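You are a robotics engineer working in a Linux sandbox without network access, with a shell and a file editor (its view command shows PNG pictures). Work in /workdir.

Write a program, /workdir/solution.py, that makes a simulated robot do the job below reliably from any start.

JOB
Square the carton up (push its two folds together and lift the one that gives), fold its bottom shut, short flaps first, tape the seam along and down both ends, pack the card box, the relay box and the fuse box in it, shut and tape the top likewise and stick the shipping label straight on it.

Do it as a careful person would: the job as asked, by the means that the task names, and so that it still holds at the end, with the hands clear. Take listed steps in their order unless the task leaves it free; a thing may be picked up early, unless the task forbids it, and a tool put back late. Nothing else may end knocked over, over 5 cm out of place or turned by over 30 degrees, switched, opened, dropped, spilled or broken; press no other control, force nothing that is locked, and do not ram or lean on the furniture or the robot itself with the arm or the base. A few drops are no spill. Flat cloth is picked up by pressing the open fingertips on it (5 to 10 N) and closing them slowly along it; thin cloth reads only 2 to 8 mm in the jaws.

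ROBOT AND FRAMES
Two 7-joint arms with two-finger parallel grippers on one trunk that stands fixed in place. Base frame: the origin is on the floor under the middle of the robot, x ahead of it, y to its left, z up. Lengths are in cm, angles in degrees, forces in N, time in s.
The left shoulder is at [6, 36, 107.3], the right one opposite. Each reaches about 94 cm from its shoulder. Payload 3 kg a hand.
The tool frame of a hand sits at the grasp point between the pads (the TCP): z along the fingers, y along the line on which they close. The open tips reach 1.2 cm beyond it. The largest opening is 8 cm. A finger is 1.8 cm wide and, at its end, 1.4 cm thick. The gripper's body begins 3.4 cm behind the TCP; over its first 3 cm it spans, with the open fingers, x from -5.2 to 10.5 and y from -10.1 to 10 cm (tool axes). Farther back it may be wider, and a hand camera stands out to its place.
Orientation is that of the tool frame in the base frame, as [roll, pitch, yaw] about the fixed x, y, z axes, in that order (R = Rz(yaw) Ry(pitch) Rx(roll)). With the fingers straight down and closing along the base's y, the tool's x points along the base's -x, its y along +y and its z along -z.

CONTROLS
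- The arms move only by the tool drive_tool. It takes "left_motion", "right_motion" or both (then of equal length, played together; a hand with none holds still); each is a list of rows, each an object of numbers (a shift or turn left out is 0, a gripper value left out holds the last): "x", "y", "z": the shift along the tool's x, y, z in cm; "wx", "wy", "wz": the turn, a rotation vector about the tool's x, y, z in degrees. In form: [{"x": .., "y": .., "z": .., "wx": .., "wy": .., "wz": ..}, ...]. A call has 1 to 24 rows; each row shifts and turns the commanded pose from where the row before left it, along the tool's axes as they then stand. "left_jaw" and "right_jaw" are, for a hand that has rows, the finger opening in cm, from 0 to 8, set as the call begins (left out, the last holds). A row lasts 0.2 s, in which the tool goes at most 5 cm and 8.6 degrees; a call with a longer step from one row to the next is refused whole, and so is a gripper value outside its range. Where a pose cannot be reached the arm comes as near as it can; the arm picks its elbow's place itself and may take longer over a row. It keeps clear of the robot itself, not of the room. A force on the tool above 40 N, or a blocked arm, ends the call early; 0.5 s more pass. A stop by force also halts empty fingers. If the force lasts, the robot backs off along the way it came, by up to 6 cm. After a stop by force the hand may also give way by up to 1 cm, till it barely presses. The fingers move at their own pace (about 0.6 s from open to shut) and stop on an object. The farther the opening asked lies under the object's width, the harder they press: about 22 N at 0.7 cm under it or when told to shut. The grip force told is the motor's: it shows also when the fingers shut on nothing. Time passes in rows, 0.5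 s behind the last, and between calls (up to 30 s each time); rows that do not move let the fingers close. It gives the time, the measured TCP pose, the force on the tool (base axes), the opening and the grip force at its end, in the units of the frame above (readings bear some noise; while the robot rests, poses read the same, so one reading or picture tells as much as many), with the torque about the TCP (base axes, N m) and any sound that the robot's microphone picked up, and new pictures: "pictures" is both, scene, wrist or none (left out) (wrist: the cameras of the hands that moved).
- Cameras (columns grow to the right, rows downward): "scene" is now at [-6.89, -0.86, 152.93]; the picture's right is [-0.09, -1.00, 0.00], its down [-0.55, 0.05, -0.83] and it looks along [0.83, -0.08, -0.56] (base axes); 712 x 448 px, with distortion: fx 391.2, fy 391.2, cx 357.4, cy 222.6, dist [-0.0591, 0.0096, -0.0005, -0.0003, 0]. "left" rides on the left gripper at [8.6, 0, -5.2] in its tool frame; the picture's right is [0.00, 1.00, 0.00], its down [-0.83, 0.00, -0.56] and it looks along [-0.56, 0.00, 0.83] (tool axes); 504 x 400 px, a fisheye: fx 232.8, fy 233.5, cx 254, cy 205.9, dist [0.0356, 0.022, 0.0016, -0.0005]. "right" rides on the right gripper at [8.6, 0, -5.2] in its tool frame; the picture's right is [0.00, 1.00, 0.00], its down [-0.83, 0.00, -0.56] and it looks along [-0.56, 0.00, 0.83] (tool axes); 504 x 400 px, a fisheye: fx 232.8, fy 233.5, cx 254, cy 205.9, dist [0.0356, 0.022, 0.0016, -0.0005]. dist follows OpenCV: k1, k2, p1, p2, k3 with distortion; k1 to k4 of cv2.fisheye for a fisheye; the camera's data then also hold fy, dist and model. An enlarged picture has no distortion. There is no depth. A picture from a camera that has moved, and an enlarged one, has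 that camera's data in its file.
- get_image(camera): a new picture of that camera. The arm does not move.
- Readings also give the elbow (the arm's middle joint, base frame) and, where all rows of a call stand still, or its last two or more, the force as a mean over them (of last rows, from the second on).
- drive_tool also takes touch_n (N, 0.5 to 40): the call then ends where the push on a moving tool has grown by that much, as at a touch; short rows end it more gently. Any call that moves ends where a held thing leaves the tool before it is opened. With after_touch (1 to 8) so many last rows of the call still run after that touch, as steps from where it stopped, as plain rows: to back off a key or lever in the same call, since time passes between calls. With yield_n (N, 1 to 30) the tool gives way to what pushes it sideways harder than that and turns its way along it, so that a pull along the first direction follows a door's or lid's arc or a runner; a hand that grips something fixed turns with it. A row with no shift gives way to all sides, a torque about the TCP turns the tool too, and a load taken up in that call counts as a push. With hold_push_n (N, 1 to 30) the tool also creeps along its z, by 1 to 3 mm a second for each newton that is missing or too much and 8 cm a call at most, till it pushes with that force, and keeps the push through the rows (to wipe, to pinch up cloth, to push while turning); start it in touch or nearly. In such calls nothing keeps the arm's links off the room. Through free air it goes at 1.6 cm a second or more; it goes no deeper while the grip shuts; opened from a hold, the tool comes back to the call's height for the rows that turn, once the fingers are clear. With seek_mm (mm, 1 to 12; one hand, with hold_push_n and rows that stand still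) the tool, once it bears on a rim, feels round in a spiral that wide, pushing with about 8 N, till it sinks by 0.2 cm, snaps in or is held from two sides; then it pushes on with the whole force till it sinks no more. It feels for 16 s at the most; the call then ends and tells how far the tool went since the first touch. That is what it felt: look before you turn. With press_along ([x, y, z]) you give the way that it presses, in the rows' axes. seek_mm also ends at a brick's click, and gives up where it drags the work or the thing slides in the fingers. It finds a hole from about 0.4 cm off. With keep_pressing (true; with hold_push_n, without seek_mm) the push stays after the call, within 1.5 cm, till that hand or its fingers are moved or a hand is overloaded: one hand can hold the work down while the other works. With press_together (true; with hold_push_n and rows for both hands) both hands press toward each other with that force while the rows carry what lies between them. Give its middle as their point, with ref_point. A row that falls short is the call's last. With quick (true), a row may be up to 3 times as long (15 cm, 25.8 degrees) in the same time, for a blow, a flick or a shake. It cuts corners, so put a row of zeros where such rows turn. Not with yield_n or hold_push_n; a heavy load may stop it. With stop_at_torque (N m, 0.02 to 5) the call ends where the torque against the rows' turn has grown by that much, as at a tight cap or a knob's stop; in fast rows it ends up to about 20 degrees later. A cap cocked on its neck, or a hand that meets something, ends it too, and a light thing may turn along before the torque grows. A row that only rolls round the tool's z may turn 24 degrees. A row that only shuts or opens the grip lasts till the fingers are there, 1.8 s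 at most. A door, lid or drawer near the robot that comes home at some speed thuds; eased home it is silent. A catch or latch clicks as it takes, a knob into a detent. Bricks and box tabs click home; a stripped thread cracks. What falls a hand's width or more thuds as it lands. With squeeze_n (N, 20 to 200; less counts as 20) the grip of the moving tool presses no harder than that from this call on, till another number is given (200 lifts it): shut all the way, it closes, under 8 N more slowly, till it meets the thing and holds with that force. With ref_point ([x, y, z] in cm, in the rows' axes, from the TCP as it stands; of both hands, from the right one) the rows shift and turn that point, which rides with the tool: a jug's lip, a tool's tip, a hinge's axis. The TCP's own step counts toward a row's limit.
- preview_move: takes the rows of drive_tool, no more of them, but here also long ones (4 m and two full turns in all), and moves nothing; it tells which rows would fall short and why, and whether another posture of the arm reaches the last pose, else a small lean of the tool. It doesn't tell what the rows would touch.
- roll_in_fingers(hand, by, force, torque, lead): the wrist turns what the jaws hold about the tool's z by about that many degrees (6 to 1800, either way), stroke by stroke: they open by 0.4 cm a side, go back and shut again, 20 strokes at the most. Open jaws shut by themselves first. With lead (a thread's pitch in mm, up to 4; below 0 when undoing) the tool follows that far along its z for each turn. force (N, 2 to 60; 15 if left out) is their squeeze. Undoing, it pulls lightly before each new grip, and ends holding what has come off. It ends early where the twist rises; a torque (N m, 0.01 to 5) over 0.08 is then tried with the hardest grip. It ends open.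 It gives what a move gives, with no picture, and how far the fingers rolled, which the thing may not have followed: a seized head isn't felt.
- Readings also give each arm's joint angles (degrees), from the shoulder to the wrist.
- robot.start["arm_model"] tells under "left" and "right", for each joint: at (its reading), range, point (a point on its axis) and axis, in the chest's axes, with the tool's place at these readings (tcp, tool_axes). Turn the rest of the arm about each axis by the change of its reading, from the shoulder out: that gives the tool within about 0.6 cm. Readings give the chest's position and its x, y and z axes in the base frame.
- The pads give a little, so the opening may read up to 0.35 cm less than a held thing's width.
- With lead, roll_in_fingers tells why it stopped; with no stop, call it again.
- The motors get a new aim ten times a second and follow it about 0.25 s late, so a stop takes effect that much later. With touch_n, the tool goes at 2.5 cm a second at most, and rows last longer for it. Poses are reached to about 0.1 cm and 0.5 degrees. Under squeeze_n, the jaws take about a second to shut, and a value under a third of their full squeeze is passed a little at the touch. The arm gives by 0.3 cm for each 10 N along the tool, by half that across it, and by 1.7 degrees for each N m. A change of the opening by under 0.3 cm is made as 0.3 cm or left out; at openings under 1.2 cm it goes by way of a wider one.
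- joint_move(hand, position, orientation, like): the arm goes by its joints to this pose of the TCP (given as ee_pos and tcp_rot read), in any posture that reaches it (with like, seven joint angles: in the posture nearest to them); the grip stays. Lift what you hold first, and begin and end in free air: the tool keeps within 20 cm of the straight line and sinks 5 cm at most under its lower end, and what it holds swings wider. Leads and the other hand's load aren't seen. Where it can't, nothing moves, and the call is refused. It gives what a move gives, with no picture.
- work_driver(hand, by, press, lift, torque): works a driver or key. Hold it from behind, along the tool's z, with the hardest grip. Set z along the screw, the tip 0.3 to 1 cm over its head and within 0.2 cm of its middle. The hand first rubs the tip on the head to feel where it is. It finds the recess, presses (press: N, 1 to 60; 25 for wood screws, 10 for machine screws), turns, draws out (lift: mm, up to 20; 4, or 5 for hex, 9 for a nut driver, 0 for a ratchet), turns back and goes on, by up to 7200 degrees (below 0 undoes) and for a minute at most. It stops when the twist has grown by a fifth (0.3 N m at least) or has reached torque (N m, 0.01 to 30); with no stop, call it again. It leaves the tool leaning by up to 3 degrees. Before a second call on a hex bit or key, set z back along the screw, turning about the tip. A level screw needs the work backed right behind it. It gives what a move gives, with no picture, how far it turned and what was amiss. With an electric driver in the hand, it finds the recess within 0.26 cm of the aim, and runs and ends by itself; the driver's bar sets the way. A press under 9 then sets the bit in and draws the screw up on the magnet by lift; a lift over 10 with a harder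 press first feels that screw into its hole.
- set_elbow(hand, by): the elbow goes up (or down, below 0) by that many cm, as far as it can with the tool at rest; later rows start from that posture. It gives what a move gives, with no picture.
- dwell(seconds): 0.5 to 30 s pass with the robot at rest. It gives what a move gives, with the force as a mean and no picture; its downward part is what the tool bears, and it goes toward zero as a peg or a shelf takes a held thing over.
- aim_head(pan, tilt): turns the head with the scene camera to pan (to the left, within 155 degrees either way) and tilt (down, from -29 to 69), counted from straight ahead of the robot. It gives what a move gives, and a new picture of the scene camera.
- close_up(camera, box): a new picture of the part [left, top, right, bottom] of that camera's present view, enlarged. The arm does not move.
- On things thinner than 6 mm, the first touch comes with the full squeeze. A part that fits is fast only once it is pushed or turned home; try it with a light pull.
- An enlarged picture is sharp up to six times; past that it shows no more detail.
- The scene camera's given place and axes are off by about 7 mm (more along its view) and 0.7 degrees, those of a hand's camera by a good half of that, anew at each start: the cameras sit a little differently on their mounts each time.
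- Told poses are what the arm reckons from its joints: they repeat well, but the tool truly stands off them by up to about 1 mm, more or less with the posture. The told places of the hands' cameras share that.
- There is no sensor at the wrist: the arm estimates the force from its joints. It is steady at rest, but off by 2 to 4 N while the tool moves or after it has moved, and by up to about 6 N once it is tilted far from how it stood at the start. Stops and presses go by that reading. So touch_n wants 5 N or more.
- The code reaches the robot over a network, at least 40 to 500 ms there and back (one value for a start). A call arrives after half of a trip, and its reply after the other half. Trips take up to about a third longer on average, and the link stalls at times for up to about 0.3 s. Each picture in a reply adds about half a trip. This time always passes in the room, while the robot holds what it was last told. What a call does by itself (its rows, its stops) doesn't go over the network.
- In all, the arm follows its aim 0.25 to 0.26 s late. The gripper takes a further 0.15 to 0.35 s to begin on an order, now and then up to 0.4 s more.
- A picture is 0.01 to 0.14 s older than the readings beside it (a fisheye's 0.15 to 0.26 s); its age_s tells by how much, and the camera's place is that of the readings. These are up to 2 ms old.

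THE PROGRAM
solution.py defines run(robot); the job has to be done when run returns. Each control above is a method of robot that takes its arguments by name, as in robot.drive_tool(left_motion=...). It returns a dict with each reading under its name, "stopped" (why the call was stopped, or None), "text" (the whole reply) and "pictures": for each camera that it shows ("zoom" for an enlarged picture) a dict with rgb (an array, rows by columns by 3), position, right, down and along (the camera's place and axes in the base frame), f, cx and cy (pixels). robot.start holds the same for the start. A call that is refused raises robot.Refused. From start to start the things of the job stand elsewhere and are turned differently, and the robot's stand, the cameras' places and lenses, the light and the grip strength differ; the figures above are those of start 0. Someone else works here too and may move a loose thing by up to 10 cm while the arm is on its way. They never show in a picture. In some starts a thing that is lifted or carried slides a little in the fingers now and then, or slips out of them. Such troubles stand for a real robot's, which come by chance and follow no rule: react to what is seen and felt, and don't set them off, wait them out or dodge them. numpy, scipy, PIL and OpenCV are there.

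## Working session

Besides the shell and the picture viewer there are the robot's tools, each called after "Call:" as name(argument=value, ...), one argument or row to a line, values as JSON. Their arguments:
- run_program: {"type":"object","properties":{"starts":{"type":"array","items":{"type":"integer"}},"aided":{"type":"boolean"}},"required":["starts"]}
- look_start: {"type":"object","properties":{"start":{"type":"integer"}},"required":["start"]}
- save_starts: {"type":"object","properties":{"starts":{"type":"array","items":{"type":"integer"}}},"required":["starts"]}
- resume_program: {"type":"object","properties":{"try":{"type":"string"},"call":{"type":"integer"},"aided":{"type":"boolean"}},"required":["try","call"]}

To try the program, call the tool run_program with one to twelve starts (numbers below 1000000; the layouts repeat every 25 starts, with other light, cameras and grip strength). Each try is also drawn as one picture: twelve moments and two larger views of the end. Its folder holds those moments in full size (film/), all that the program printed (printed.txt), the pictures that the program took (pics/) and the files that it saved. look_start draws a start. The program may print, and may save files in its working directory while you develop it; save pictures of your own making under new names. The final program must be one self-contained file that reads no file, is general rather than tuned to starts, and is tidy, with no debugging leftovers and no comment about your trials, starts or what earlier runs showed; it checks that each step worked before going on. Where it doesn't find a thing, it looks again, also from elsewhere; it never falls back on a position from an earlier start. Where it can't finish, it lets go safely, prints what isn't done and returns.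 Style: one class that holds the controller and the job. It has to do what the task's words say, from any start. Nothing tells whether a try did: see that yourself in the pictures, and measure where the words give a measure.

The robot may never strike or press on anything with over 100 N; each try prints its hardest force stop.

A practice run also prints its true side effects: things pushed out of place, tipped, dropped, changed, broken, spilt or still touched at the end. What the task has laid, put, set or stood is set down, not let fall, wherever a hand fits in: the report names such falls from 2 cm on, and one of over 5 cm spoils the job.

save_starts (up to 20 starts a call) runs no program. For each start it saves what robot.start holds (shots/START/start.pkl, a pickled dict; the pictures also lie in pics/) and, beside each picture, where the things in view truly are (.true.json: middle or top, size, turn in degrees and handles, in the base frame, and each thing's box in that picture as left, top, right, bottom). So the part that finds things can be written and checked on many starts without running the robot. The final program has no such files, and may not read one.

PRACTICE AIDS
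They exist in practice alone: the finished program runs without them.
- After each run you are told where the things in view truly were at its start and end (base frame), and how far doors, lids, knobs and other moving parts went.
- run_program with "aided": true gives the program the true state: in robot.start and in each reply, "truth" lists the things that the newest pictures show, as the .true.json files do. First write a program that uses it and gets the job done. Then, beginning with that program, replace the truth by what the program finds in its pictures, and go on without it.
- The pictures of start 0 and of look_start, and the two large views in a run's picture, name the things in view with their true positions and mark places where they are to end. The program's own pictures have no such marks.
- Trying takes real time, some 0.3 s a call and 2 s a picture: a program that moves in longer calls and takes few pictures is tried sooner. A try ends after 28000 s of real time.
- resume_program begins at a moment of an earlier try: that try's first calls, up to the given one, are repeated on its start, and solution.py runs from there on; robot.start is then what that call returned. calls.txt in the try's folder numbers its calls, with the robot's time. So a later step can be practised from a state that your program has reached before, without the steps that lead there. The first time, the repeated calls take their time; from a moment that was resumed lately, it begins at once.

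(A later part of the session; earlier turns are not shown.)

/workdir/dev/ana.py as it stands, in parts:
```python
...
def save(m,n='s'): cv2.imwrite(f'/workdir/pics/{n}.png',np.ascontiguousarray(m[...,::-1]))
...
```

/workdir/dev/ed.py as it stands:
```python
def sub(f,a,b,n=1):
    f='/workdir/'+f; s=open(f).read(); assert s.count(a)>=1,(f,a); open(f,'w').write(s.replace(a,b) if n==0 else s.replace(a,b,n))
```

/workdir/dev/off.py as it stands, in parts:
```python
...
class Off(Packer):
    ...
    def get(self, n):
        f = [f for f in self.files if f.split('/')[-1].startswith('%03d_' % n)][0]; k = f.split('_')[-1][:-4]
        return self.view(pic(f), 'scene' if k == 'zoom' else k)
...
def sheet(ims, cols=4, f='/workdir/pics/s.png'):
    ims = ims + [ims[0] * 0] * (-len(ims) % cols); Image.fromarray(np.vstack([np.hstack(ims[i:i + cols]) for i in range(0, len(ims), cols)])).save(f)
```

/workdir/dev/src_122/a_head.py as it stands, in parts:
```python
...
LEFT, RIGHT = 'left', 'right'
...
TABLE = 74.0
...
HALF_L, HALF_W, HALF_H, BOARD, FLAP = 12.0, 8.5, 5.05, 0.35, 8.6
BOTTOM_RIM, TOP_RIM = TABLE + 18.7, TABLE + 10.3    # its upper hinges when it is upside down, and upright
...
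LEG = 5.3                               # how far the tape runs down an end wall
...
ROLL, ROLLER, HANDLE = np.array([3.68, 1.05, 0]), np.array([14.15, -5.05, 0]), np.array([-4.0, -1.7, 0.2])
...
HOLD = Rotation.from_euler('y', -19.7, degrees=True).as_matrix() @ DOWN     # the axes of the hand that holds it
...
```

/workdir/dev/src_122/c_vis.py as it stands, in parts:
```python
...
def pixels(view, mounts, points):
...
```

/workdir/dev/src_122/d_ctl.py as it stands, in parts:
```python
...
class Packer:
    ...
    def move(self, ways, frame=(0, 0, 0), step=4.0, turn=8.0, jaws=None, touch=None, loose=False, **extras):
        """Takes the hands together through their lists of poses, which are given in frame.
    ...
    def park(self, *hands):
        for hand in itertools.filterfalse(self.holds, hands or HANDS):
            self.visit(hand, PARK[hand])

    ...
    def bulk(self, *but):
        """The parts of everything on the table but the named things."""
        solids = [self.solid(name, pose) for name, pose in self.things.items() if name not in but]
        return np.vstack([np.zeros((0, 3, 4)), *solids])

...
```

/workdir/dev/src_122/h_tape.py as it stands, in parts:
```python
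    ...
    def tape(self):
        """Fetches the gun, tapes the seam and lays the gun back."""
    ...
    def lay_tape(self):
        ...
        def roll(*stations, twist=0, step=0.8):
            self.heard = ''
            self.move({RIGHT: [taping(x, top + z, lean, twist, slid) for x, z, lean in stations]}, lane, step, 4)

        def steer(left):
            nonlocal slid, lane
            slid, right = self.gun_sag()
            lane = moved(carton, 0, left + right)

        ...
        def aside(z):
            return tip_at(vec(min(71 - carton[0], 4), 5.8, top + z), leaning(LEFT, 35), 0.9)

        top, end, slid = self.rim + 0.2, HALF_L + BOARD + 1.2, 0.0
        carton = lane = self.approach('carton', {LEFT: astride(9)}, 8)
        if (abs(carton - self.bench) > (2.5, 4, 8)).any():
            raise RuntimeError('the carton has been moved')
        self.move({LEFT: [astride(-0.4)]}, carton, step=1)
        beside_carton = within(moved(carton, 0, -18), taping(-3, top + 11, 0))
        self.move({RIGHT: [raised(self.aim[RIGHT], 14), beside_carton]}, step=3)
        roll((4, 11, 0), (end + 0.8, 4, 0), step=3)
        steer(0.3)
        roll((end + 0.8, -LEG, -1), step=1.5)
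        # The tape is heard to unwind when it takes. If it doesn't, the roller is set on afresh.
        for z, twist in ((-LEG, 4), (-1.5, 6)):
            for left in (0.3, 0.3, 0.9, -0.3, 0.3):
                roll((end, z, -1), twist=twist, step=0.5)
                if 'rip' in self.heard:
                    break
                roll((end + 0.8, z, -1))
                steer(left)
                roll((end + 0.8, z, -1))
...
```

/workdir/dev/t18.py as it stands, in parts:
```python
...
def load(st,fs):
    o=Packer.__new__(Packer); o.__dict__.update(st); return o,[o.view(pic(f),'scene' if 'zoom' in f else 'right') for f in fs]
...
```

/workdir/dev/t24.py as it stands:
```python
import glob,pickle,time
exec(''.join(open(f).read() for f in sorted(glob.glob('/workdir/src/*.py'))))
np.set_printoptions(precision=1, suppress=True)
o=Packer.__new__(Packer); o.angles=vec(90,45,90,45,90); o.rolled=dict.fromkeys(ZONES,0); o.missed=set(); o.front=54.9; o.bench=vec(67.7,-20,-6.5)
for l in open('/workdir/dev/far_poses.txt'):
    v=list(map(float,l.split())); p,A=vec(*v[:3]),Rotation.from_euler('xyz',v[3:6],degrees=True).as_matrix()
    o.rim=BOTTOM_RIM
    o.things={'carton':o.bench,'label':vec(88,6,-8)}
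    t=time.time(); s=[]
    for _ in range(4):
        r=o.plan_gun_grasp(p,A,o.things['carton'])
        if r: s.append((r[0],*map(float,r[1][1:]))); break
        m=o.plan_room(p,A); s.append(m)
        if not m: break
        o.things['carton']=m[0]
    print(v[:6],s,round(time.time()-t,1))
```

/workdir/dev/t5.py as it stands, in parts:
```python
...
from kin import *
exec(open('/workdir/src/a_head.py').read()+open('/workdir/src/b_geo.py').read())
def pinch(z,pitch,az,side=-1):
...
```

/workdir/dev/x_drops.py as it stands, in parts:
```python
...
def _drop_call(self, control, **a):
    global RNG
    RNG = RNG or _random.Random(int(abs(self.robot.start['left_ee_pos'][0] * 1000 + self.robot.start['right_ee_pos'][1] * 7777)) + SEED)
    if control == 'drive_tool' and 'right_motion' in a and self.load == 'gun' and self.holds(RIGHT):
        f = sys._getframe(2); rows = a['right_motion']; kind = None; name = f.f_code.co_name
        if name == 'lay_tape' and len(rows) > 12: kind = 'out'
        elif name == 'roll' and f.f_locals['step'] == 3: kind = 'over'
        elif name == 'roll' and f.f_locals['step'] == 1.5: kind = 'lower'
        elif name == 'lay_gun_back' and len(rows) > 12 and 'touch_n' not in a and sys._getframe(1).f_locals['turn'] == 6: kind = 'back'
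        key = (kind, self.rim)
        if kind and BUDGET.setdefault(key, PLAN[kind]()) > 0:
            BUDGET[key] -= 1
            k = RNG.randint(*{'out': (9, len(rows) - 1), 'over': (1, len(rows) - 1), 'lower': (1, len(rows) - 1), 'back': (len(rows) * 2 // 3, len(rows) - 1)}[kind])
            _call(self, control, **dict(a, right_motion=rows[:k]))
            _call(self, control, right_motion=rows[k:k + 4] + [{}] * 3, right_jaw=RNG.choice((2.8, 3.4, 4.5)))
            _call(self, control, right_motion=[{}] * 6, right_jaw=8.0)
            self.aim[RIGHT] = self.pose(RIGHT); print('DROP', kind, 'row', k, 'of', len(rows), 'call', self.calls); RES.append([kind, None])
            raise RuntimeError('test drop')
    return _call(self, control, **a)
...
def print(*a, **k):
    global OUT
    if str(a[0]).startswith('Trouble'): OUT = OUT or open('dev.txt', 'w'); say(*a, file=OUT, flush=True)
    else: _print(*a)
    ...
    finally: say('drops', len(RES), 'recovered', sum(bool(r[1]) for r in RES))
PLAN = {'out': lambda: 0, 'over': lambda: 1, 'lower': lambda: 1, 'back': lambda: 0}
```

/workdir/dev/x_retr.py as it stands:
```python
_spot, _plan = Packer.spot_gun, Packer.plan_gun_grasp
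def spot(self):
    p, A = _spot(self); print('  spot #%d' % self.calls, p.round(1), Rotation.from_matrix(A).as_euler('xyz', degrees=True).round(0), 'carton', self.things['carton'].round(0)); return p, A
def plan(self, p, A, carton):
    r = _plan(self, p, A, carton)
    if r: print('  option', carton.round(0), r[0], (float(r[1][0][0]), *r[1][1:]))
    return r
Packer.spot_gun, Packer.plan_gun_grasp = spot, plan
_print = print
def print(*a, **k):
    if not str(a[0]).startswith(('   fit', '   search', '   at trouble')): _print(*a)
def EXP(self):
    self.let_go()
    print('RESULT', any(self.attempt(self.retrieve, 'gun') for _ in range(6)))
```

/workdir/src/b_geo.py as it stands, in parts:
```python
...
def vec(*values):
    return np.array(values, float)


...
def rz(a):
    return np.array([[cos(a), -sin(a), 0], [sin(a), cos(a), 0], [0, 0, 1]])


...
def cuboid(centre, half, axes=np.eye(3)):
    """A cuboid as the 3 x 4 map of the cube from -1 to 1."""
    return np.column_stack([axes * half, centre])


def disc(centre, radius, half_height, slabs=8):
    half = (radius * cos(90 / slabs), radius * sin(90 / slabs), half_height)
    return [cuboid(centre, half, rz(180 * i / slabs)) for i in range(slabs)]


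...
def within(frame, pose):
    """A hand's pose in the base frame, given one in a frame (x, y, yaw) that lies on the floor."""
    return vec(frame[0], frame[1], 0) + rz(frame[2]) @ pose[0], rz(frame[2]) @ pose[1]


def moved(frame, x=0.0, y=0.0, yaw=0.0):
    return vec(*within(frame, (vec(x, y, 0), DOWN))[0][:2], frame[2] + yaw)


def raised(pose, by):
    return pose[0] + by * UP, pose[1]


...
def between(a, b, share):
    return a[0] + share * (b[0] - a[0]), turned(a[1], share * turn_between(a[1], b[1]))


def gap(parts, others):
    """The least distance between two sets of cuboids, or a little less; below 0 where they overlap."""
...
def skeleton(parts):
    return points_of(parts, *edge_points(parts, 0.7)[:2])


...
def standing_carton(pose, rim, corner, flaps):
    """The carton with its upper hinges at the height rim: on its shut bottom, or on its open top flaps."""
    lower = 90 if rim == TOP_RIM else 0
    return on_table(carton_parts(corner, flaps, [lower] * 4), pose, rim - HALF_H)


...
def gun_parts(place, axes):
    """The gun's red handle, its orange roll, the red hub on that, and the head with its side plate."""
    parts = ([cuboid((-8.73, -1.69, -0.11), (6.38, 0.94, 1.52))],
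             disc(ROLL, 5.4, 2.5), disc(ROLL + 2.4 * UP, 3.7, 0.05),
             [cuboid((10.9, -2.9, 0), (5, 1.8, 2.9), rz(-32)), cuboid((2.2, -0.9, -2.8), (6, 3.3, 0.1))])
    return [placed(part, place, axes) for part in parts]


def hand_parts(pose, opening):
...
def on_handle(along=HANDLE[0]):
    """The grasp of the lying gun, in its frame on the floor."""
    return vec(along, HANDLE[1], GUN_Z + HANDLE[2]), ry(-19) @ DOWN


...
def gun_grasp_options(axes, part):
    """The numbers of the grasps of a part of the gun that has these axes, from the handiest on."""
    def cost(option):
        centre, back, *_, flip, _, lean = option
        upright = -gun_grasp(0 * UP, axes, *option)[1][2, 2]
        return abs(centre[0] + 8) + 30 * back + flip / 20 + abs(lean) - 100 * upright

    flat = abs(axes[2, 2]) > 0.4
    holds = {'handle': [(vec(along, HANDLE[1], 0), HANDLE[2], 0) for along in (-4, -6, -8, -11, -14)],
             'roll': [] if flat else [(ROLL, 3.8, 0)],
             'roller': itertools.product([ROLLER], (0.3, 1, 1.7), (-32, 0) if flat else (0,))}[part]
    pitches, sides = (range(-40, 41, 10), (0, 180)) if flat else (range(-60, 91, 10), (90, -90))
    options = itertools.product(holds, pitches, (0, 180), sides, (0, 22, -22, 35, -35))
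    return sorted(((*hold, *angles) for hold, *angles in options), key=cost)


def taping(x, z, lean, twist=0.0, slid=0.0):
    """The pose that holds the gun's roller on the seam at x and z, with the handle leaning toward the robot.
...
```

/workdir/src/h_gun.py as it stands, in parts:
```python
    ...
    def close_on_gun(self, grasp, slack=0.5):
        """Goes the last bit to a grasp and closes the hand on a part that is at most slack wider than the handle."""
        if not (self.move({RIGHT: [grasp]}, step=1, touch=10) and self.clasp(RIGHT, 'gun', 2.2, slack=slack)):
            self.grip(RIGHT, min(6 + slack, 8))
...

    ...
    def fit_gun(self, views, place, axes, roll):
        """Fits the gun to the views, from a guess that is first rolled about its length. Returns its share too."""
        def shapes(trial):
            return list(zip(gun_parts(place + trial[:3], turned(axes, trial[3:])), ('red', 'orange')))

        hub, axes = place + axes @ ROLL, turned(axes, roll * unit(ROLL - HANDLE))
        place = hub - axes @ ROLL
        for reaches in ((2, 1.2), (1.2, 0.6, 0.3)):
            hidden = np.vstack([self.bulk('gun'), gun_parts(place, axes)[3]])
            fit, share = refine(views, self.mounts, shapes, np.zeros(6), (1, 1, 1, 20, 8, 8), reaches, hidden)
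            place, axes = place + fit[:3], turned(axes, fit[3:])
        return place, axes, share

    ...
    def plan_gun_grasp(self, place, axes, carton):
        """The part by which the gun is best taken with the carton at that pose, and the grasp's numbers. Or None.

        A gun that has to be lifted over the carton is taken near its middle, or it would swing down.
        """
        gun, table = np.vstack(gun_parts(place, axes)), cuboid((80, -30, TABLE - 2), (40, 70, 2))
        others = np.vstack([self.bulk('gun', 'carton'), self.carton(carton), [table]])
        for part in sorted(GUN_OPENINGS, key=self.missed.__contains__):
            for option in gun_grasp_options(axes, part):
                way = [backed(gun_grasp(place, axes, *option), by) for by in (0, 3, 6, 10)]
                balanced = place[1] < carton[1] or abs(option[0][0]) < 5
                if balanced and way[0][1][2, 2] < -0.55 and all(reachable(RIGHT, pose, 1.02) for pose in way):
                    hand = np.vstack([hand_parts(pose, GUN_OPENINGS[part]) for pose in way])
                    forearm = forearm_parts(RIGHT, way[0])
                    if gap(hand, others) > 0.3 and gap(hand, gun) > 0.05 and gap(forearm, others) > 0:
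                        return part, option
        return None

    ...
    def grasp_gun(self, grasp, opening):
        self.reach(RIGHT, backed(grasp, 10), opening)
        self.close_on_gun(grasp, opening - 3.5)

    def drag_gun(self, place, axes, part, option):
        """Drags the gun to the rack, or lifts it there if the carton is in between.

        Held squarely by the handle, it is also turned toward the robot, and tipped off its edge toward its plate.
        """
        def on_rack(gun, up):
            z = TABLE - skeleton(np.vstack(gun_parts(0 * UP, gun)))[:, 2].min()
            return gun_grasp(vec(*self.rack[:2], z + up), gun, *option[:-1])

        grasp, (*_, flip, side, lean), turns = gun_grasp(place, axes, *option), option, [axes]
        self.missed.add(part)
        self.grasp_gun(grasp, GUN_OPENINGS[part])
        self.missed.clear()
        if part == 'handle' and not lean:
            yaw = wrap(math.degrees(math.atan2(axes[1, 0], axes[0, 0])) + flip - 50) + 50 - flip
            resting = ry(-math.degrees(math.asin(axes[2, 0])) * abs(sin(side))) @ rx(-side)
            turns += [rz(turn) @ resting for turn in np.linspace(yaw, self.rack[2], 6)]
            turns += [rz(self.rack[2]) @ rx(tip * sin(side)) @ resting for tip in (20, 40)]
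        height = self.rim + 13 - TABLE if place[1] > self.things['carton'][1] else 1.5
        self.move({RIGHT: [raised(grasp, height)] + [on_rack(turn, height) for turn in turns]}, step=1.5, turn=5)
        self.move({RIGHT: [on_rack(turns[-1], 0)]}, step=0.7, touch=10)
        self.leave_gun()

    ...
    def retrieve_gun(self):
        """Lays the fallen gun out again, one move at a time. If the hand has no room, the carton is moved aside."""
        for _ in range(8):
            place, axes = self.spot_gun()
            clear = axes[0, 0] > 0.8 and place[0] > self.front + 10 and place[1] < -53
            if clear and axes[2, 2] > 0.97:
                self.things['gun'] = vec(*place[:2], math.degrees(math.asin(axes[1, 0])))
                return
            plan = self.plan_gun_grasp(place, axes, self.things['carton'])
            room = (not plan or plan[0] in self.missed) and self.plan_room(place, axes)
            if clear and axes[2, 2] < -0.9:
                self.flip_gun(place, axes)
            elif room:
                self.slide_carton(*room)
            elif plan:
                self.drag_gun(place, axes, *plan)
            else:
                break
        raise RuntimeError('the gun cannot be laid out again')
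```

```bash
cd /workdir && ls runs/125_start4/pics | sed -n '/^3[3-9]/p' | grep png | tr '\n' ' '; python3 - <<'E'
import pickle,glob
d=pickle.load(open(glob.glob('/workdir/shots/*/start.pkl')[0],'rb'))
print(d['arm_model']['right'])
E
cat shots/6/pics/000_scene.true.json | python3 -c "import json,sys; print([t['name'] for t in json.load(sys.stdin)])" 2>&1 | cut -c1-600; ls dev
```

```text
331_zoom.png 332_zoom.png 335_right.png 338_right.png 341_right.png 348_left.png 350_right.png 363_zoom.png 364_zoom.png 365_zoom.png 368_right.png 371_right.png 374_right.png 381_scene.png 386_zoom.png 387_zoom.png 390_right.png 393_right.png 396_right.png {'at': [5.92, 6.41, 4.15, 115.04, -0.54, 58.54, 10.33], 'range': [[-164.0, 164.0], [-99.0, 99.0], [-164.0, 164.0], [6.0, 174.0], [-164.0, 164.0], [-33.0, 179.0], [-209.0, 119.0]], 'point': [[6.0, -36.0, 0.0], [6.0, -36.0, 0.0], [9.51, -35.64, 31.4], [17.58, -34.2, 30.48], [54.06, -27.63, 17.5], [54.06, -27.63, 17.5], [62.72, -26.05, 6.8]], 'axis': [[0.0, 0.0, 1.0], [-0.1032, 0.9947, 0.0], [0.1111, 0.0115, 0.9937], [-0.1744, 0.9846, 0.0081], [0.8394, 0.153, -0.5215], [-0.1793, 0.9838, 0.0], [0.0003, 0.0001, -1.0]], 'slides': [False, False, False, False, False, False, False], 'tcp': [62.73, -26.05, -3.2], 'tool_axes': [[-1.0, 0.0, -0.0003], [0.0, 1.0, 0.0001], [0.0003, 0.0001, -1.0]]}
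Traceback (most recent call last):
  File "<string>", line 1, in <module>
    import json,sys; print([t['name'] for t in json.load(sys.stdin)])
                            ~^^^^^^^^
TypeError: string indices must be integers, not 'str'
ana.py
build.py
cal.pkl
drops.py
ed.py
ends.py
far_poses.txt
fits.py
gunsets.pkl
hook.py
kin.py
last.py
lay.py
lean.pkl
lib.py
lib0.py
log.sh
mk.sh
off.py
plan.py
seq.py
sheet.py
src_078
src_083
src_087
src_098
src_105
src_111
src_112
src_117
src_122
sv.py
t1.py
t14.py
t15.py
t16.py
t17.py
t18.py
t19.py
t2.py
t20.py
t21.py
t22.py
t23.py
t24.py
t3.py
t4.py
t5.py
t6.py
t7.py
t8.py
t9.py
tapes.py
vt.py
x_box.py
x_drop.py
x_drops.py
x_far.py
x_label.py
x_retr.py
x_tape.py
x_tmp.py
```

```bash
cd /workdir && ls runs/125_start4/fit35* runs/125_start108/fit41*; python3 - <<'E'
from PIL import Image
import glob
fs=sorted(glob.glob('/workdir/runs/125_start4/fit352_*'))+sorted(glob.glob('/workdir/runs/125_start108/fit415_*'))
import numpy as np
W=Image.new('RGB',(1500,750))
for k,f in enumerate(fs):
    i=Image.open(f); a=np.array(i).astype(int); m=((a[...,1]>200)&(a[...,0]<90)&(a[...,2]<90)); ys,xs=np.nonzero(m)
    if len(xs)==0: continue
    cx,cy=(xs.min()+xs.max())/2,(ys.min()+ys.max())/2; r=max(np.ptp(xs),np.ptp(ys))*0.9
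    W.paste(i.crop((int(cx-r),int(cy-r),int(cx+r),int(cy+r))).resize((375,375),Image.LANCZOS),(k%4*375,k//4*375))
W.save('/workdir/pics/s.png')
E
cat dev/kin.py | head -50
```

```text
runs/125_start108/fit415_0.jpg
runs/125_start108/fit415_1.jpg
runs/125_start108/fit415_2.jpg
runs/125_start108/fit415_3.jpg
runs/125_start4/fit352_0.jpg
runs/125_start4/fit352_1.jpg
runs/125_start4/fit352_2.jpg
runs/125_start4/fit352_3.jpg
import sys; sys.path.insert(0,'/workdir/dev')
from lib import *
import pickle
AM=pickle.load(open('/workdir/shots/0/start.pkl','rb'))['arm_model']; CH=V(0,0,107.3)
def rv(a,t):
    K=np.array([[0,-a[2],a[1]],[a[2],0,-a[0]],[-a[1],a[0],0]]); return np.eye(3)+math.sin(t)*K+(1-math.cos(t))*K@K
def fk(h,q):
    m=AM[h]; R=np.eye(3); t=np.zeros(3); pts=[];ax=[]
    for i in range(7):
        a=unit(m['axis'][i]); p=np.array(m['point'][i]); pts.append(R@p+t+CH); ax.append(R@a)
        Q=rv(a,math.radians(q[i]-m['at'][i])); t=t+R@(p-Q@p); R=R@Q
    return R@np.array(m['tcp'])+t+CH, R@np.array(m['tool_axes']).T, np.array(pts), np.array(ax)
def ik(h,p,R,q0=None,it=150,null=.15):
    m=AM[h]; lo,hi=np.array(m['range']).T; q=np.array(m['at'] if q0 is None else q0,float); mid=(lo+hi)/2
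    for k in range(it):
        pp,RR,pts,ax=fk(h,q); e=np.r_[p-pp,20*Rot.from_matrix(R@RR.T).as_rotvec()]
        J=np.vstack([np.cross(ax,pp-pts).T,20*ax.T]); Jp=J.T@np.linalg.inv(J@J.T+4*np.eye(6))
        s=(q-mid)/((hi-lo)/2); g=-s**7*(null if k<it-30 else 0)
        dq=np.degrees(Jp@e+(np.eye(7)-np.linalg.pinv(J)@J)@g); dq*=min(1,8/max(1e-9,abs(dq).max())); q=np.clip(q+dq,lo,hi)
        if abs(dq).max()<.01 and np.linalg.norm(e)<.02: break
    pp,RR,pts,ax=fk(h,q); return q,np.linalg.norm(p-pp),ang(R,RR),pts
def show(h,ways,q=None,n=6,tag=''):
    q=np.array(AM[h]['at'] if q is None else q,float)
    for p,R in ways:
        p0,R0=fk(h,q)[:2]; r=Rot.from_matrix(R0.T@R).as_rotvec()
        for j in range(1,n+1): q,e,a,pts=ik(h,p0+(np.array(p)-p0)*j/n,R0@Rot.from_rotvec(r*j/n).as_matrix(),q,it=60 if j<n else 150)
        print(tag,h[0],np.round(p,0),'q',np.round(q).astype(int),'err %.1f %.0f'%(e,a),'elb',np.round(pts[3]).astype(int),'wr',np.round(pts[4]).astype(int))
    return q
```

View /workdir/pics/s.png

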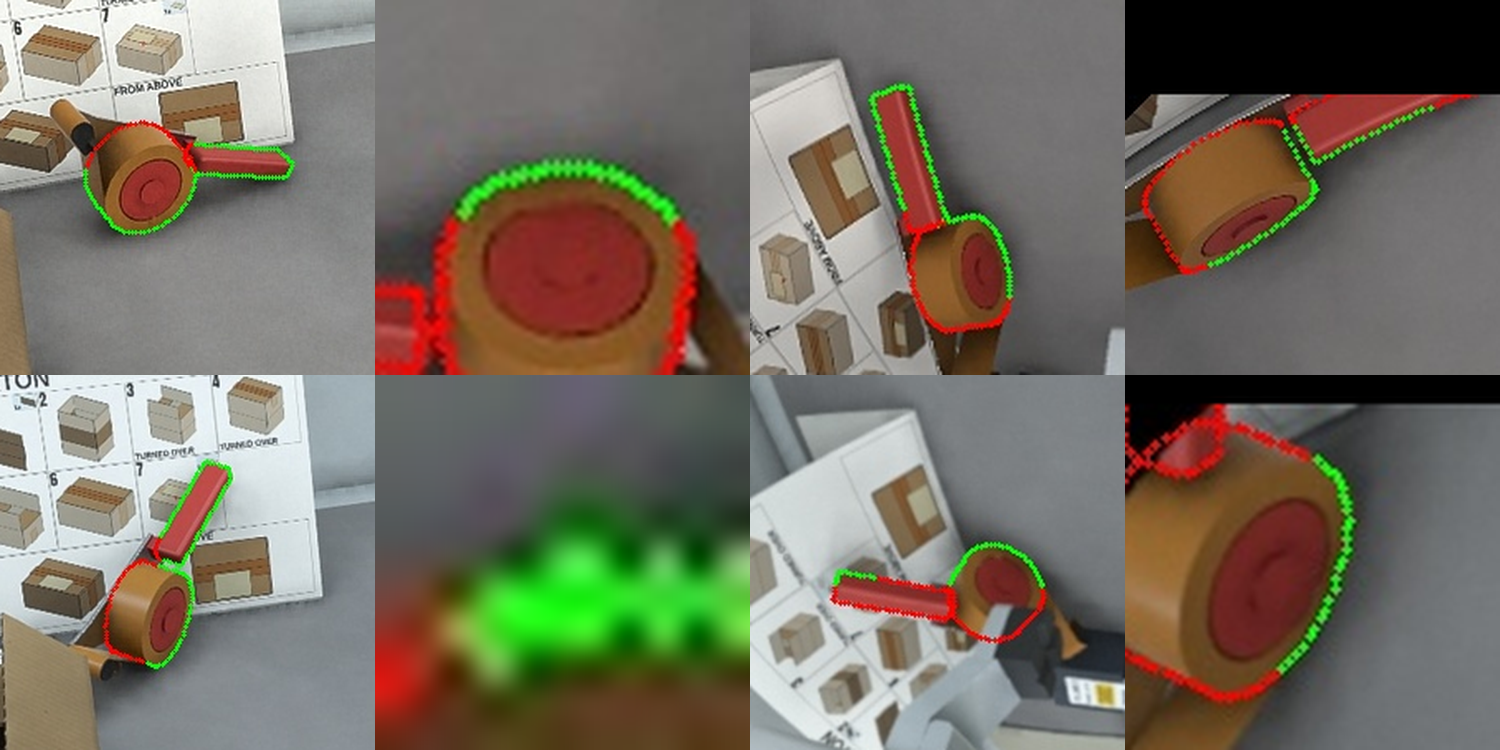

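```bash
cd /workdir && cat > dev/t25.py <<'E'
exec(open('/workdir/dev/off.py').read())
o=Off('123_start111'); o.rim=BOTTOM_RIM; o.angles=vec(90,45,90,45,90)
D=pickle.load(open('/workdir/dev/lean.pkl','rb')); p,A,c=D['123_start111',276]
ims=[]
def grid(v,p,A,z,size=750):
    pts=p+np.array([[-2,-8,z],[17,-8,z],[17,8,z],[-2,8,z]])@A.T
    xs,ys=np.meshgrid(np.linspace(-4,18,size),np.linspace(10,-12,size))
    P=p+np.dstack([xs,ys,xs*0+z])@A.T
    u,w=pixels(v,o.mounts,P); im=cv2.remap(v['rgb'],np.float32(u),np.float32(w),cv2.INTER_CUBIC)
    im=np.uint8(255*(im/255.)**0.7)
    for x in range(-4,19,2):
        for y in range(-12,11,2): cv2.circle(im,(int((x+4)/22*size),int((10-y)/22*size)),2 if x and y else 4,(0,0,255),-1)
    return im
v=o.get(286); ims.append(grid(v,p,A,-2.8)); v=o.get(254); ims.append(grid(v,p,A,2.4))
sheet(ims,2)
E
python3 dev/t25.py; cp pics/s.png pics/s2.png; grep -n "spot #" runs/115_start8/dev.txt | head -5 | cut -c1-100; ls runs/125_start108/pics/*right.png | sed -n 20,32p | tr '\n' ' '
```

```text
59:  spot #218 [ 88.1 -33.2  78.9] [ -90.  -21. -125.] true [88.1, -33.0, 78.9] carton [ 67. -20. -1
70:  spot #239 [ 68.7 -60.1  79. ] [ -89.  -21. -126.] true [68.8, -60.1, 78.9] carton [ 67. -20. -1
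84:  spot #263 [ 67.9 -61.4  77. ] [ -2.  -0. -49.] true [68.1, -61.3, 76.9] carton [ 67. -20. -11.]
96:  spot #284 [ 68.8 -60.1  77. ] [ -0.  -1. -15.] true [69.0, -59.9, 76.9] carton [ 67. -20. -11.]
115:  spot #339 [ 74.6 -42.2  76.5] [ 180.   -4. -140.] true [74.8, -42.3, 76.8] carton [ 67. -21. -
runs/125_start108/pics/308_right.png runs/125_start108/pics/331_right.png runs/125_start108/pics/334_right.png runs/125_start108/pics/337_right.png runs/125_start108/pics/355_right.png runs/125_start108/pics/358_right.png runs/125_start108/pics/361_right.png runs/125_start108/pics/381_right.png runs/125_start108/pics/384_right.png runs/125_start108/pics/387_right.png runs/125_start108/pics/395_right.png runs/125_start108/pics/422_right.png runs/125_start108/pics/425_right.png 
```

View /workdir/pics/s2.png

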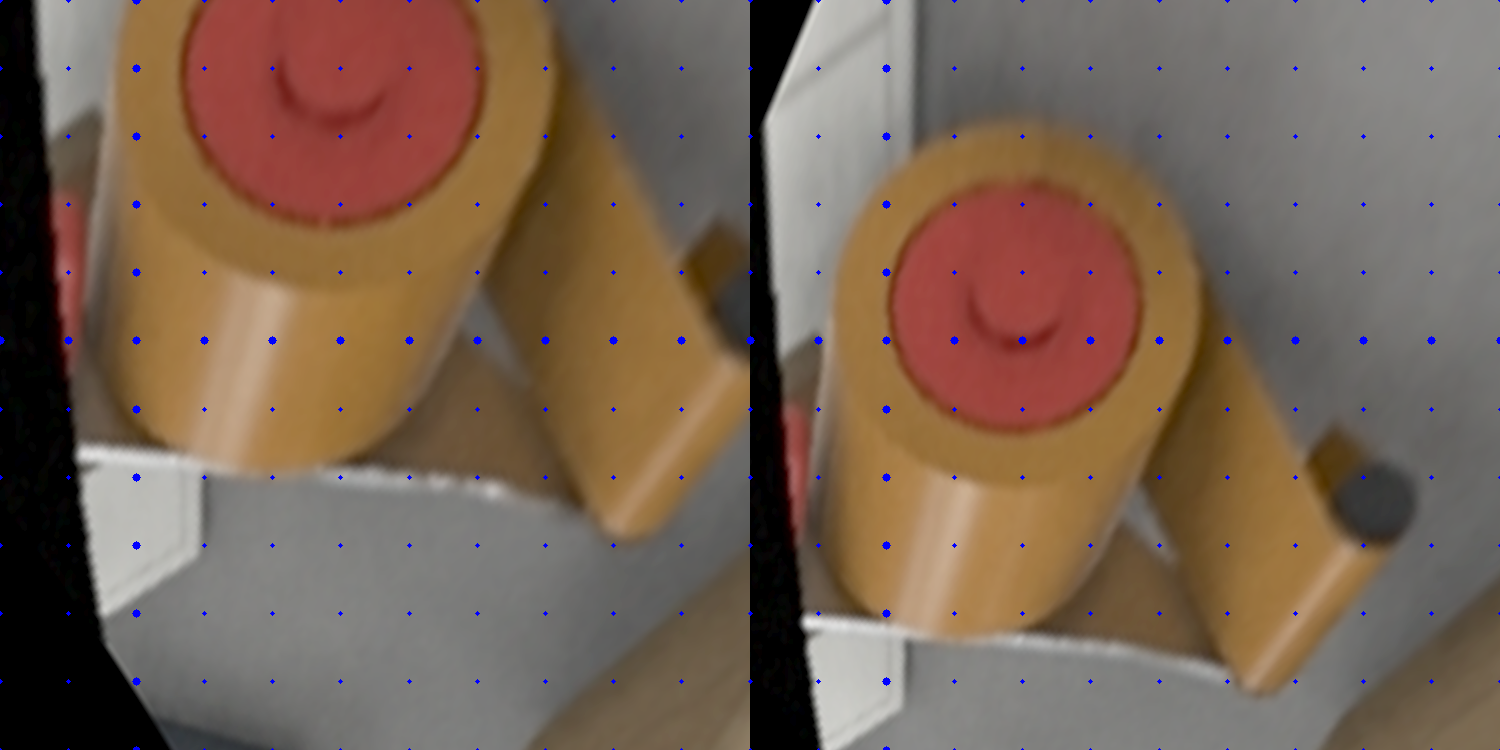

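```bash
cd /workdir && cat > /tmp/e.py <<'E'
exec(open('/workdir/dev/ed.py').read())
sub('src/b_geo.py','''    """The gun's red handle, its orange roll, the red hub on that, and the head with its side plate."""''','''    """The gun's red handle, its orange roll, the red hub on that, the roller with its side plate, and the free tape."""''')
sub('src/b_geo.py','''             [cuboid((10.9, -2.9, 0), (5, 1.8, 2.9), rz(-32)), cuboid((2.2, -0.9, -2.8), (6, 3.3, 0.1))])''','''             [*disc(ROLLER, 1.25, 2.6, 4), cuboid((2.2, -0.9, -2.8), (6, 3.3, 0.1)),
              cuboid((10.9, -3.2, -2.8), (4.3, 1.6, 0.1), rz(-25))],
             [cuboid((11, -1.2, 0), (4.6, 0.5, 2.5), rz(-61))])''')
sub('src/b_geo.py','''    options = itertools.product(holds, pitches, (0, 180), sides, (0, 22, -22, 35, -35))''','''    flips = (90, 270) if part == 'roller' and not flat else (0, 180)
    options = itertools.product(holds, pitches, flips, sides, (0, 22, -22, 35, -35))''')
sub('src/h_gun.py',"hidden = np.vstack([self.bulk('gun'), gun_parts(place, axes)[3]])","hidden = np.vstack([self.bulk('gun'), *gun_parts(place, axes)[3:]])")
sub('src/h_gun.py',"gun, table = np.vstack(gun_parts(place, axes)), cuboid","gun, table = np.vstack(gun_parts(place, axes)[:4]), cuboid")
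sub('src/h_gun.py',"self.close_on_gun(grasp, opening - 3.5)","self.close_on_gun(grasp, opening - 2.6)")
sub('src/h_gun.py',"""            elif room:
""","""            elif room:
                self.park()
""")
sub('src/h_gun.py',"""        self.move({RIGHT: [raised(grasp, height)] + [on_rack(turn, height) for turn in turns]}, step=1.5, turn=5)""","""        way = [raised(grasp, height)] + [on_rack(turn, height) for turn in turns]
        self.move({RIGHT: way}, step=1.5, turn=5, loose=True)""")
sub('src/h_tape.py',"""        beside_carton = within(moved(carton, 0, -18), taping(-3, top + 11, 0))
        self.move({RIGHT: [raised(self.aim[RIGHT], 14), beside_carton]}, step=3)
        roll((4, 11, 0), (end + 0.8, 4, 0), step=3)
        steer(0.3)
        roll((end + 0.8, -LEG, -1), step=1.5)
""","""        round_carton = [within(moved(carton, 0, y), taping(x, top - LEG, lean))
                        for x, y, lean in ((8, -22, 35), (end + 1.8, -14, 0), (end + 1.8, 0, 0))]
        self.move({RIGHT: [raised(self.aim[RIGHT], 5)] + round_carton}, step=2.5)
        steer(0.3)
        roll((end + 0.8, -LEG, -1))
""")
E
python3 /tmp/e.py; python3 dev/t23.py | head -2;  python3 dev/t24.py | sed 's/array//g; s/\.0,/,/g' | grep -E "None|, (90|270), -?90"; cat > dev/t26.py <<'E'
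import glob
exec(''.join(open(f).read() for f in sorted(glob.glob('/workdir/src/*.py'))))
np.set_printoptions(precision=1, suppress=True)
carton=vec(67.7,-20,-6.5); end=HALF_L+BOARD+1.2
for rim in BOTTOM_RIM,TOP_RIM:
  top=rim+.2; C=standing_carton(carton,rim,90,(60,90,60,90))
  for home in ((69,-60,-15),(88,-54,0),(88,-75,30),(70,-54,30),(70,-75,-30),(85,-54,-30),(80,-54,30)):
    a=within(home,on_handle()); way=[raised(a,5)]+[within(moved(carton,0,y),taping(x,top-LEG,lean)) for x,y,lean in ((8,-22,35),(end+1.8,-14,0),(end+1.8,0,0))]
    out=[]
    for p,q in zip(way,way[1:]):
        lo=[];g=[];fx=[];hl=[]
        for s in np.linspace(0,1,15):
            P,R=between(p,q,s); G=R@HOLD.T; parts=np.vstack(gun_parts(P-G@HANDLE,G)); sk=skeleton(parts); H=hand_parts((P,R),2.2)
            lo.append(sk[:,2].min()-TABLE); g.append(gap(np.vstack([parts,H]),C)); m=sk[sk[:,1]>-45]; fx.append((m[:,0]-(m[:,2]-TABLE)*0.3).max() if len(m) else 0); hl.append(skeleton(H)[:,2].min()-TABLE)
        out.append(vec(min(lo),min(hl),min(g),max(fx)))
    print(rim,home,*out)
E
python3 dev/t26.py
```

```text
[ 98.7 -26.5  81.7] [(array([62.4, -2. , -6. ]), False), ('roller', 0.3, 0, 20, 270, 90, -22)] 0.8
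[ 98.7 -21.3  82.1] [(array([62.4, -2. , -6. ]), False), ('roll', 3.8, 0, -10, 0, 90, 0)] 0.7
[71.8, -1.2, 79.6, -166, 20, 165.0] [None] 1.2
[88.1, -33.2, 78.9, -90, -21, -125.0] [('roller', 0.3, 0, -20, 90, 90, 0.0)] 0.3
[88.5, -23.2, 79.1, -92, -23, 173.0] [(([ 68.7, -11.1,  -6.5]), True), ('roller', 1.7, 0, 0, 270, 90, -35.0)] 0.9
[100.5, -36.1, 78.1, -171, 6, -83.0] [(([ 68.7, -11.1,  -6.5]), True), None] 3.4
[101.5, -35.8, 76.7, 179, -1, -93.0] [(([ 68.7, -11.1,  -6.5]), True), None] 4.2
[101.5, -35.8, 76.9, -179, -1, -92.0] [(([ 68.7, -11.1,  -6.5]), True), None] 4.4
92.7 (69, -60, -15) [ 4.8  6.7 10.2 72.1] [11.5 24.   2.2 86. ] [12.4 28.4  1.6 87.6]
92.7 (88, -54, 0) [ 4.8  6.7 10.2 83.8] [11.5 24.   2.2 86. ] [12.4 28.4  1.6 87.6]
92.7 (88, -75, 30) [ 4.8  6.7 10.2 74.2] [11.5 24.   2.2 86. ] [12.4 28.4  1.6 87.6]
92.7 (70, -54, 30) [ 4.8  6.7 10.2 75.7] [11.5 24.   2.2 86. ] [12.4 28.4  1.6 87.6]
92.7 (70, -75, -30) [ 4.6  6.7 10.2 72. ] [11.5 24.   2.2 86. ] [12.4 28.4  1.6 87.6]
92.7 (85, -54, -30) [ 4.6  6.7 10.2 78.3] [11.5 24.   2.2 86. ] [12.4 28.4  1.6 87.6]
92.7 (80, -54, 30) [ 4.8  6.7 10.  81.4] [11.5 24.   2.2 86. ] [12.4 28.4  1.6 87.6]
84.3 (69, -60, -15) [ 1.6  6.7 10.2 74.5] [ 3.1 15.6  2.2 88.6] [ 4.  20.   1.6 90.1]
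84.3 (88, -54, 0) [ 2.1  6.7 10.2 84.6] [ 3.1 15.6  2.2 88.6] [ 4.  20.   1.6 90.1]
84.3 (88, -75, 30) [ 3.1  6.7 10.2 76.4] [ 3.1 15.6  2.2 88.6] [ 4.  20.   1.6 90.1]
84.3 (70, -54, 30) [ 3.1  6.7  9.9 77.7] [ 3.1 15.6  2.2 88.6] [ 4.  20.   1.6 90.1]
84.3 (70, -75, -30) [ 1.1  6.7 10.2 74.3] [ 3.1 15.6  2.2 88.6] [ 4.  20.   1.6 90.1]
84.3 (85, -54, -30) [ 1.1  6.7 10.2 79.5] [ 3.1 15.6  2.2 88.6] [ 4.  20.   1.6 90.1]
84.3 (80, -54, 30) [ 3.1  6.7  9.6 82.1] [ 3.1 15.6  2.2 88.6] [ 4.  20.   1.6 90.1]
```

```bash
cd /workdir && sed -i 's/raised(self.aim\[RIGHT\], 5)\] + round_carton/raised(self.aim[RIGHT], 6.5)] + round_carton/' src/h_tape.py && cat > /tmp/e.py <<'E'
exec(open('/workdir/dev/ed.py').read())
sub('dev/x_drops.py',"""        if name == 'lay_tape' and len(rows) > 12: kind = 'out'
        elif name == 'roll' and f.f_locals['step'] == 3: kind = 'over'
        elif name == 'roll' and f.f_locals['step'] == 1.5: kind = 'lower'
""","""        if name == 'lay_tape': kind = 'out' if sys._getframe(1).f_locals['first'] == 0 else 'side'
""")
sub('dev/x_drops.py',"'out': (9, len(rows) - 1), 'over': (1, len(rows) - 1), 'lower': (1, len(rows) - 1),","'out': (6, len(rows) - 1), 'side': (1, max(len(rows) - 1, 1)),")
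sub('dev/x_drops.py',"PLAN = {'out': lambda: 0, 'over': lambda: 1, 'lower': lambda: 1, 'back': lambda: 0}","PLAN = {'out': lambda: 1, 'side': lambda: 1, 'back': lambda: 0}")
E
python3 /tmp/e.py; awk '$1>=308 && $1<=324' runs/125_start4/log.txt | cut -c1-80; python3 dev/build.py exp 125_start4 318 < dev/x_retr.py
```

```text
309 d _drop_call:1914<hands_beside:1161<slide_carton:1187 l [ 67.9  -6.1 105.6] 
310 d _drop_call:1914<hands_beside:1161<slide_carton:1187 l [67.7 -7.2 95.7] F[ 
311 d _drop_call:1914<hands_beside:1162<slide_carton:1187 l [67.8 -7.1 89.6] F[ 
312 d _drop_call:1914<press:748<slide_carton:1188 l [67.5 -9.1 89.6] F[3. 0. 1.]
313 d _drop_call:1914<press:748<slide_carton:1188 l [67.6 -9.1 89.6] F[3. 5. 0.]
314 d _drop_call:1914<press:748<slide_carton:1188 l [67.7 -9.1 89.6] F[3. 9. 0.]
315 d _drop_call:1914<press:748<slide_carton:1188 l [67.7 -9.2 89.6] F[ 3. 10.  
316 d _drop_call:1914<slide_carton:1190<slide:1926 l [63.5  8.  89.6] F[ 3.  8. 
317 d _drop_call:1914<slide_carton:1192<slide:1926 l [ 64.1  15.6 107.6] F[ 3. -
318 j _drop_call:1914<swing:703<reach:720 l [ 42.  52. 110.] F[ 2. -0. -1.] M[0.
319 j _drop_call:1914<swing:703<reach:720 r [ 42. -60. 110.] F[-0. -0. -0.] M[0.
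323 j _drop_call:1914<swing:703<reach:720 r [ 60.  -52.  107.8] F[-2. -1. -1.] M
resume 125_start4 call 318
1910 lines
```

Call:
resume_program(
  try="125_start4",
  call=318,
  aided=true,
)

```text
start 4: the program ran to its end; ended at 701 s after 81 calls; force stops 0; side effects: none; picture: runs/126_start4/film.png
truly, at the start (base frame, cm): carton middle [69.7, -19.7, 74.2], turned -75.0 degrees; card box middle [68.2, -1.7, 75.8], turned -2.0 degrees; carton inside top [65.4, -20.9, 82.8], turned -75.0 degrees; relay box middle [70.2, 13.7, 75.4], turned -9.0 degrees; fuse box middle [69.3, 24.4, 75.6], turned -81.0 degrees; shipping label middle [89.8, 4.4, 81.5], turned -118.0 degrees; carton back bottom flap middle [65.2, -38.6, 75.2], turned to 0.0 degrees (shut 90.0, open 0.0); carton front bottom flap middle [60.7, -22.2, 74.2], turned to 0.0 degrees (shut 90.0, open 0.0); carton left bottom flap middle [60.1, -18.7, 74.9], turned to 0.0 degrees (shut 90.0, open 0.0); carton back wall middle [74.2, -36.1, 75.2], turned to 178.0 degrees (shut 90.0, open 0.0); carton left wall middle [68.8, -16.3, 74.9], turned to 2.0 degrees (shut 90.0, open 0.0); carton back top flap middle [83.3, -33.6, 75.2], turned to 0.0 degrees (shut 90.0, open 0.0); carton front top flap middle [78.7, -17.2, 74.2], turned to 0.0 degrees (shut 90.0, open 0.0); carton left top flap middle [77.4, -14.0, 74.9], turned to 0.0 degrees (shut 90.0, open 0.0); label feeder middle [92.1, 3.2, 77.7], turned -118.0 degrees; red tape gun middle [80.8, -56.4, 76.9], turned 0.0 degrees
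truly, at the end (base frame, cm): carton middle [63.1, 7.4, 87.6], turned 177.0 degrees; card box middle [68.0, 34.5, 75.8], turned 0.0 degrees; carton inside top [62.7, -1.3, 92.1], turned 177.0 degrees; relay box middle [74.8, 13.4, 75.4], turned 0.0 degrees; fuse box middle [69.8, 25.8, 75.6], turned -90.0 degrees; shipping label middle [89.8, 4.4, 81.5], turned -118.0 degrees; red tape gun middle [68.9, -60.0, 76.9], turned -15.0 degrees
truly, parts that move: carton back bottom flap turns from 90 (shut) to 0 (open) degrees: 0 at the start, -0.2 to 90.3 on the way, 51.9 at the end; carton front bottom flap turns from 90 (shut) to 0 (open) degrees: 0 at the start, 0 to 90.1 on the way, 52 at the end; carton left bottom flap turns from 90 (shut) to 0 (open) degrees: 0 at the start, 0 to 162.1 on the way, 87.7 at the end; carton back wall turns from 90 (shut) to 0 (open) degrees: 178 at the start, 45.7 to 178 on the way, 90.4 at the end; carton left wall turns from 90 (shut) to 0 (open) degrees: 2 at the start, 2 to 134.3 on the way, 89.6 at the end; carton back top flap turns from 90 (shut) to 0 (open) degrees: 0 at the start, -0.9 to 0.6 on the way, -0.8 at the end; carton front top flap turns from 90 (shut) to 0 (open) degrees: 0 at the start, 0 to 9.7 on the way, 1.6 at the end; carton left top flap turns from 90 (shut) to 0 (open) degrees: 0 at the start, 0 to 1.3 on the way, 1.3 at the end
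  spot #333 [ 99.3 -21.7  82.1] [-88.  29. 174.] carton [62. -2. -6.]
  option [62. -2. -6.] roll (3.68, 3.8, 0, -10, 0, 90, 0)
  #336 close_on_gun:1253<grasp_gun:1343 ['the right forearm leant on something, up to 5 N']
  spot #355 [ 75.1 -60.2  79. ] [-90. -21. 175.] carton [63. -1. -3.]
  option [63. -1. -3.] handle (-8.0, np.float64(0.2), 0, -30, 0, 90, 0)
   slid #360 red tape gun [-0.3 -0.   0.9] ['retrieve1726', 'retrieve_gun1395', 'drag_gun1365']
  #363 drag_gun:1366<retrieve_gun:1395 stopped in row 3 (right hand): the force on the tool changed by as much as was asked; the commanded pose now l
  spot #378 [ 66.9 -64.2  76.9] [  0.  -0. -38.] carton [63. -1. -3.]
  option [63. -1. -3.] handle (-8.0, np.float64(0.2), 0, 0, 0, 0, 0)
   slid #383 red tape gun [-0.   0.   0.6] ['retrieve1726', 'retrieve_gun1395', 'drag_gun1365']
   slid #384 red tape gun [-0.1 -0.  -0.4] ['retrieve1726', 'retrieve_gun1395', 'drag_gun1366']
  spot #399 [ 68.8 -60.1  77. ] [ -1.  -1. -15.] carton [63. -1. -3.]
RESULT True
== 0 exp: call 399 t 701 real 137 bw=90 bb=52 lb=88 rb=89 fb=52 lw=90 rw=90 bt=-1 lt=1 rt=0
end at stage 1
```

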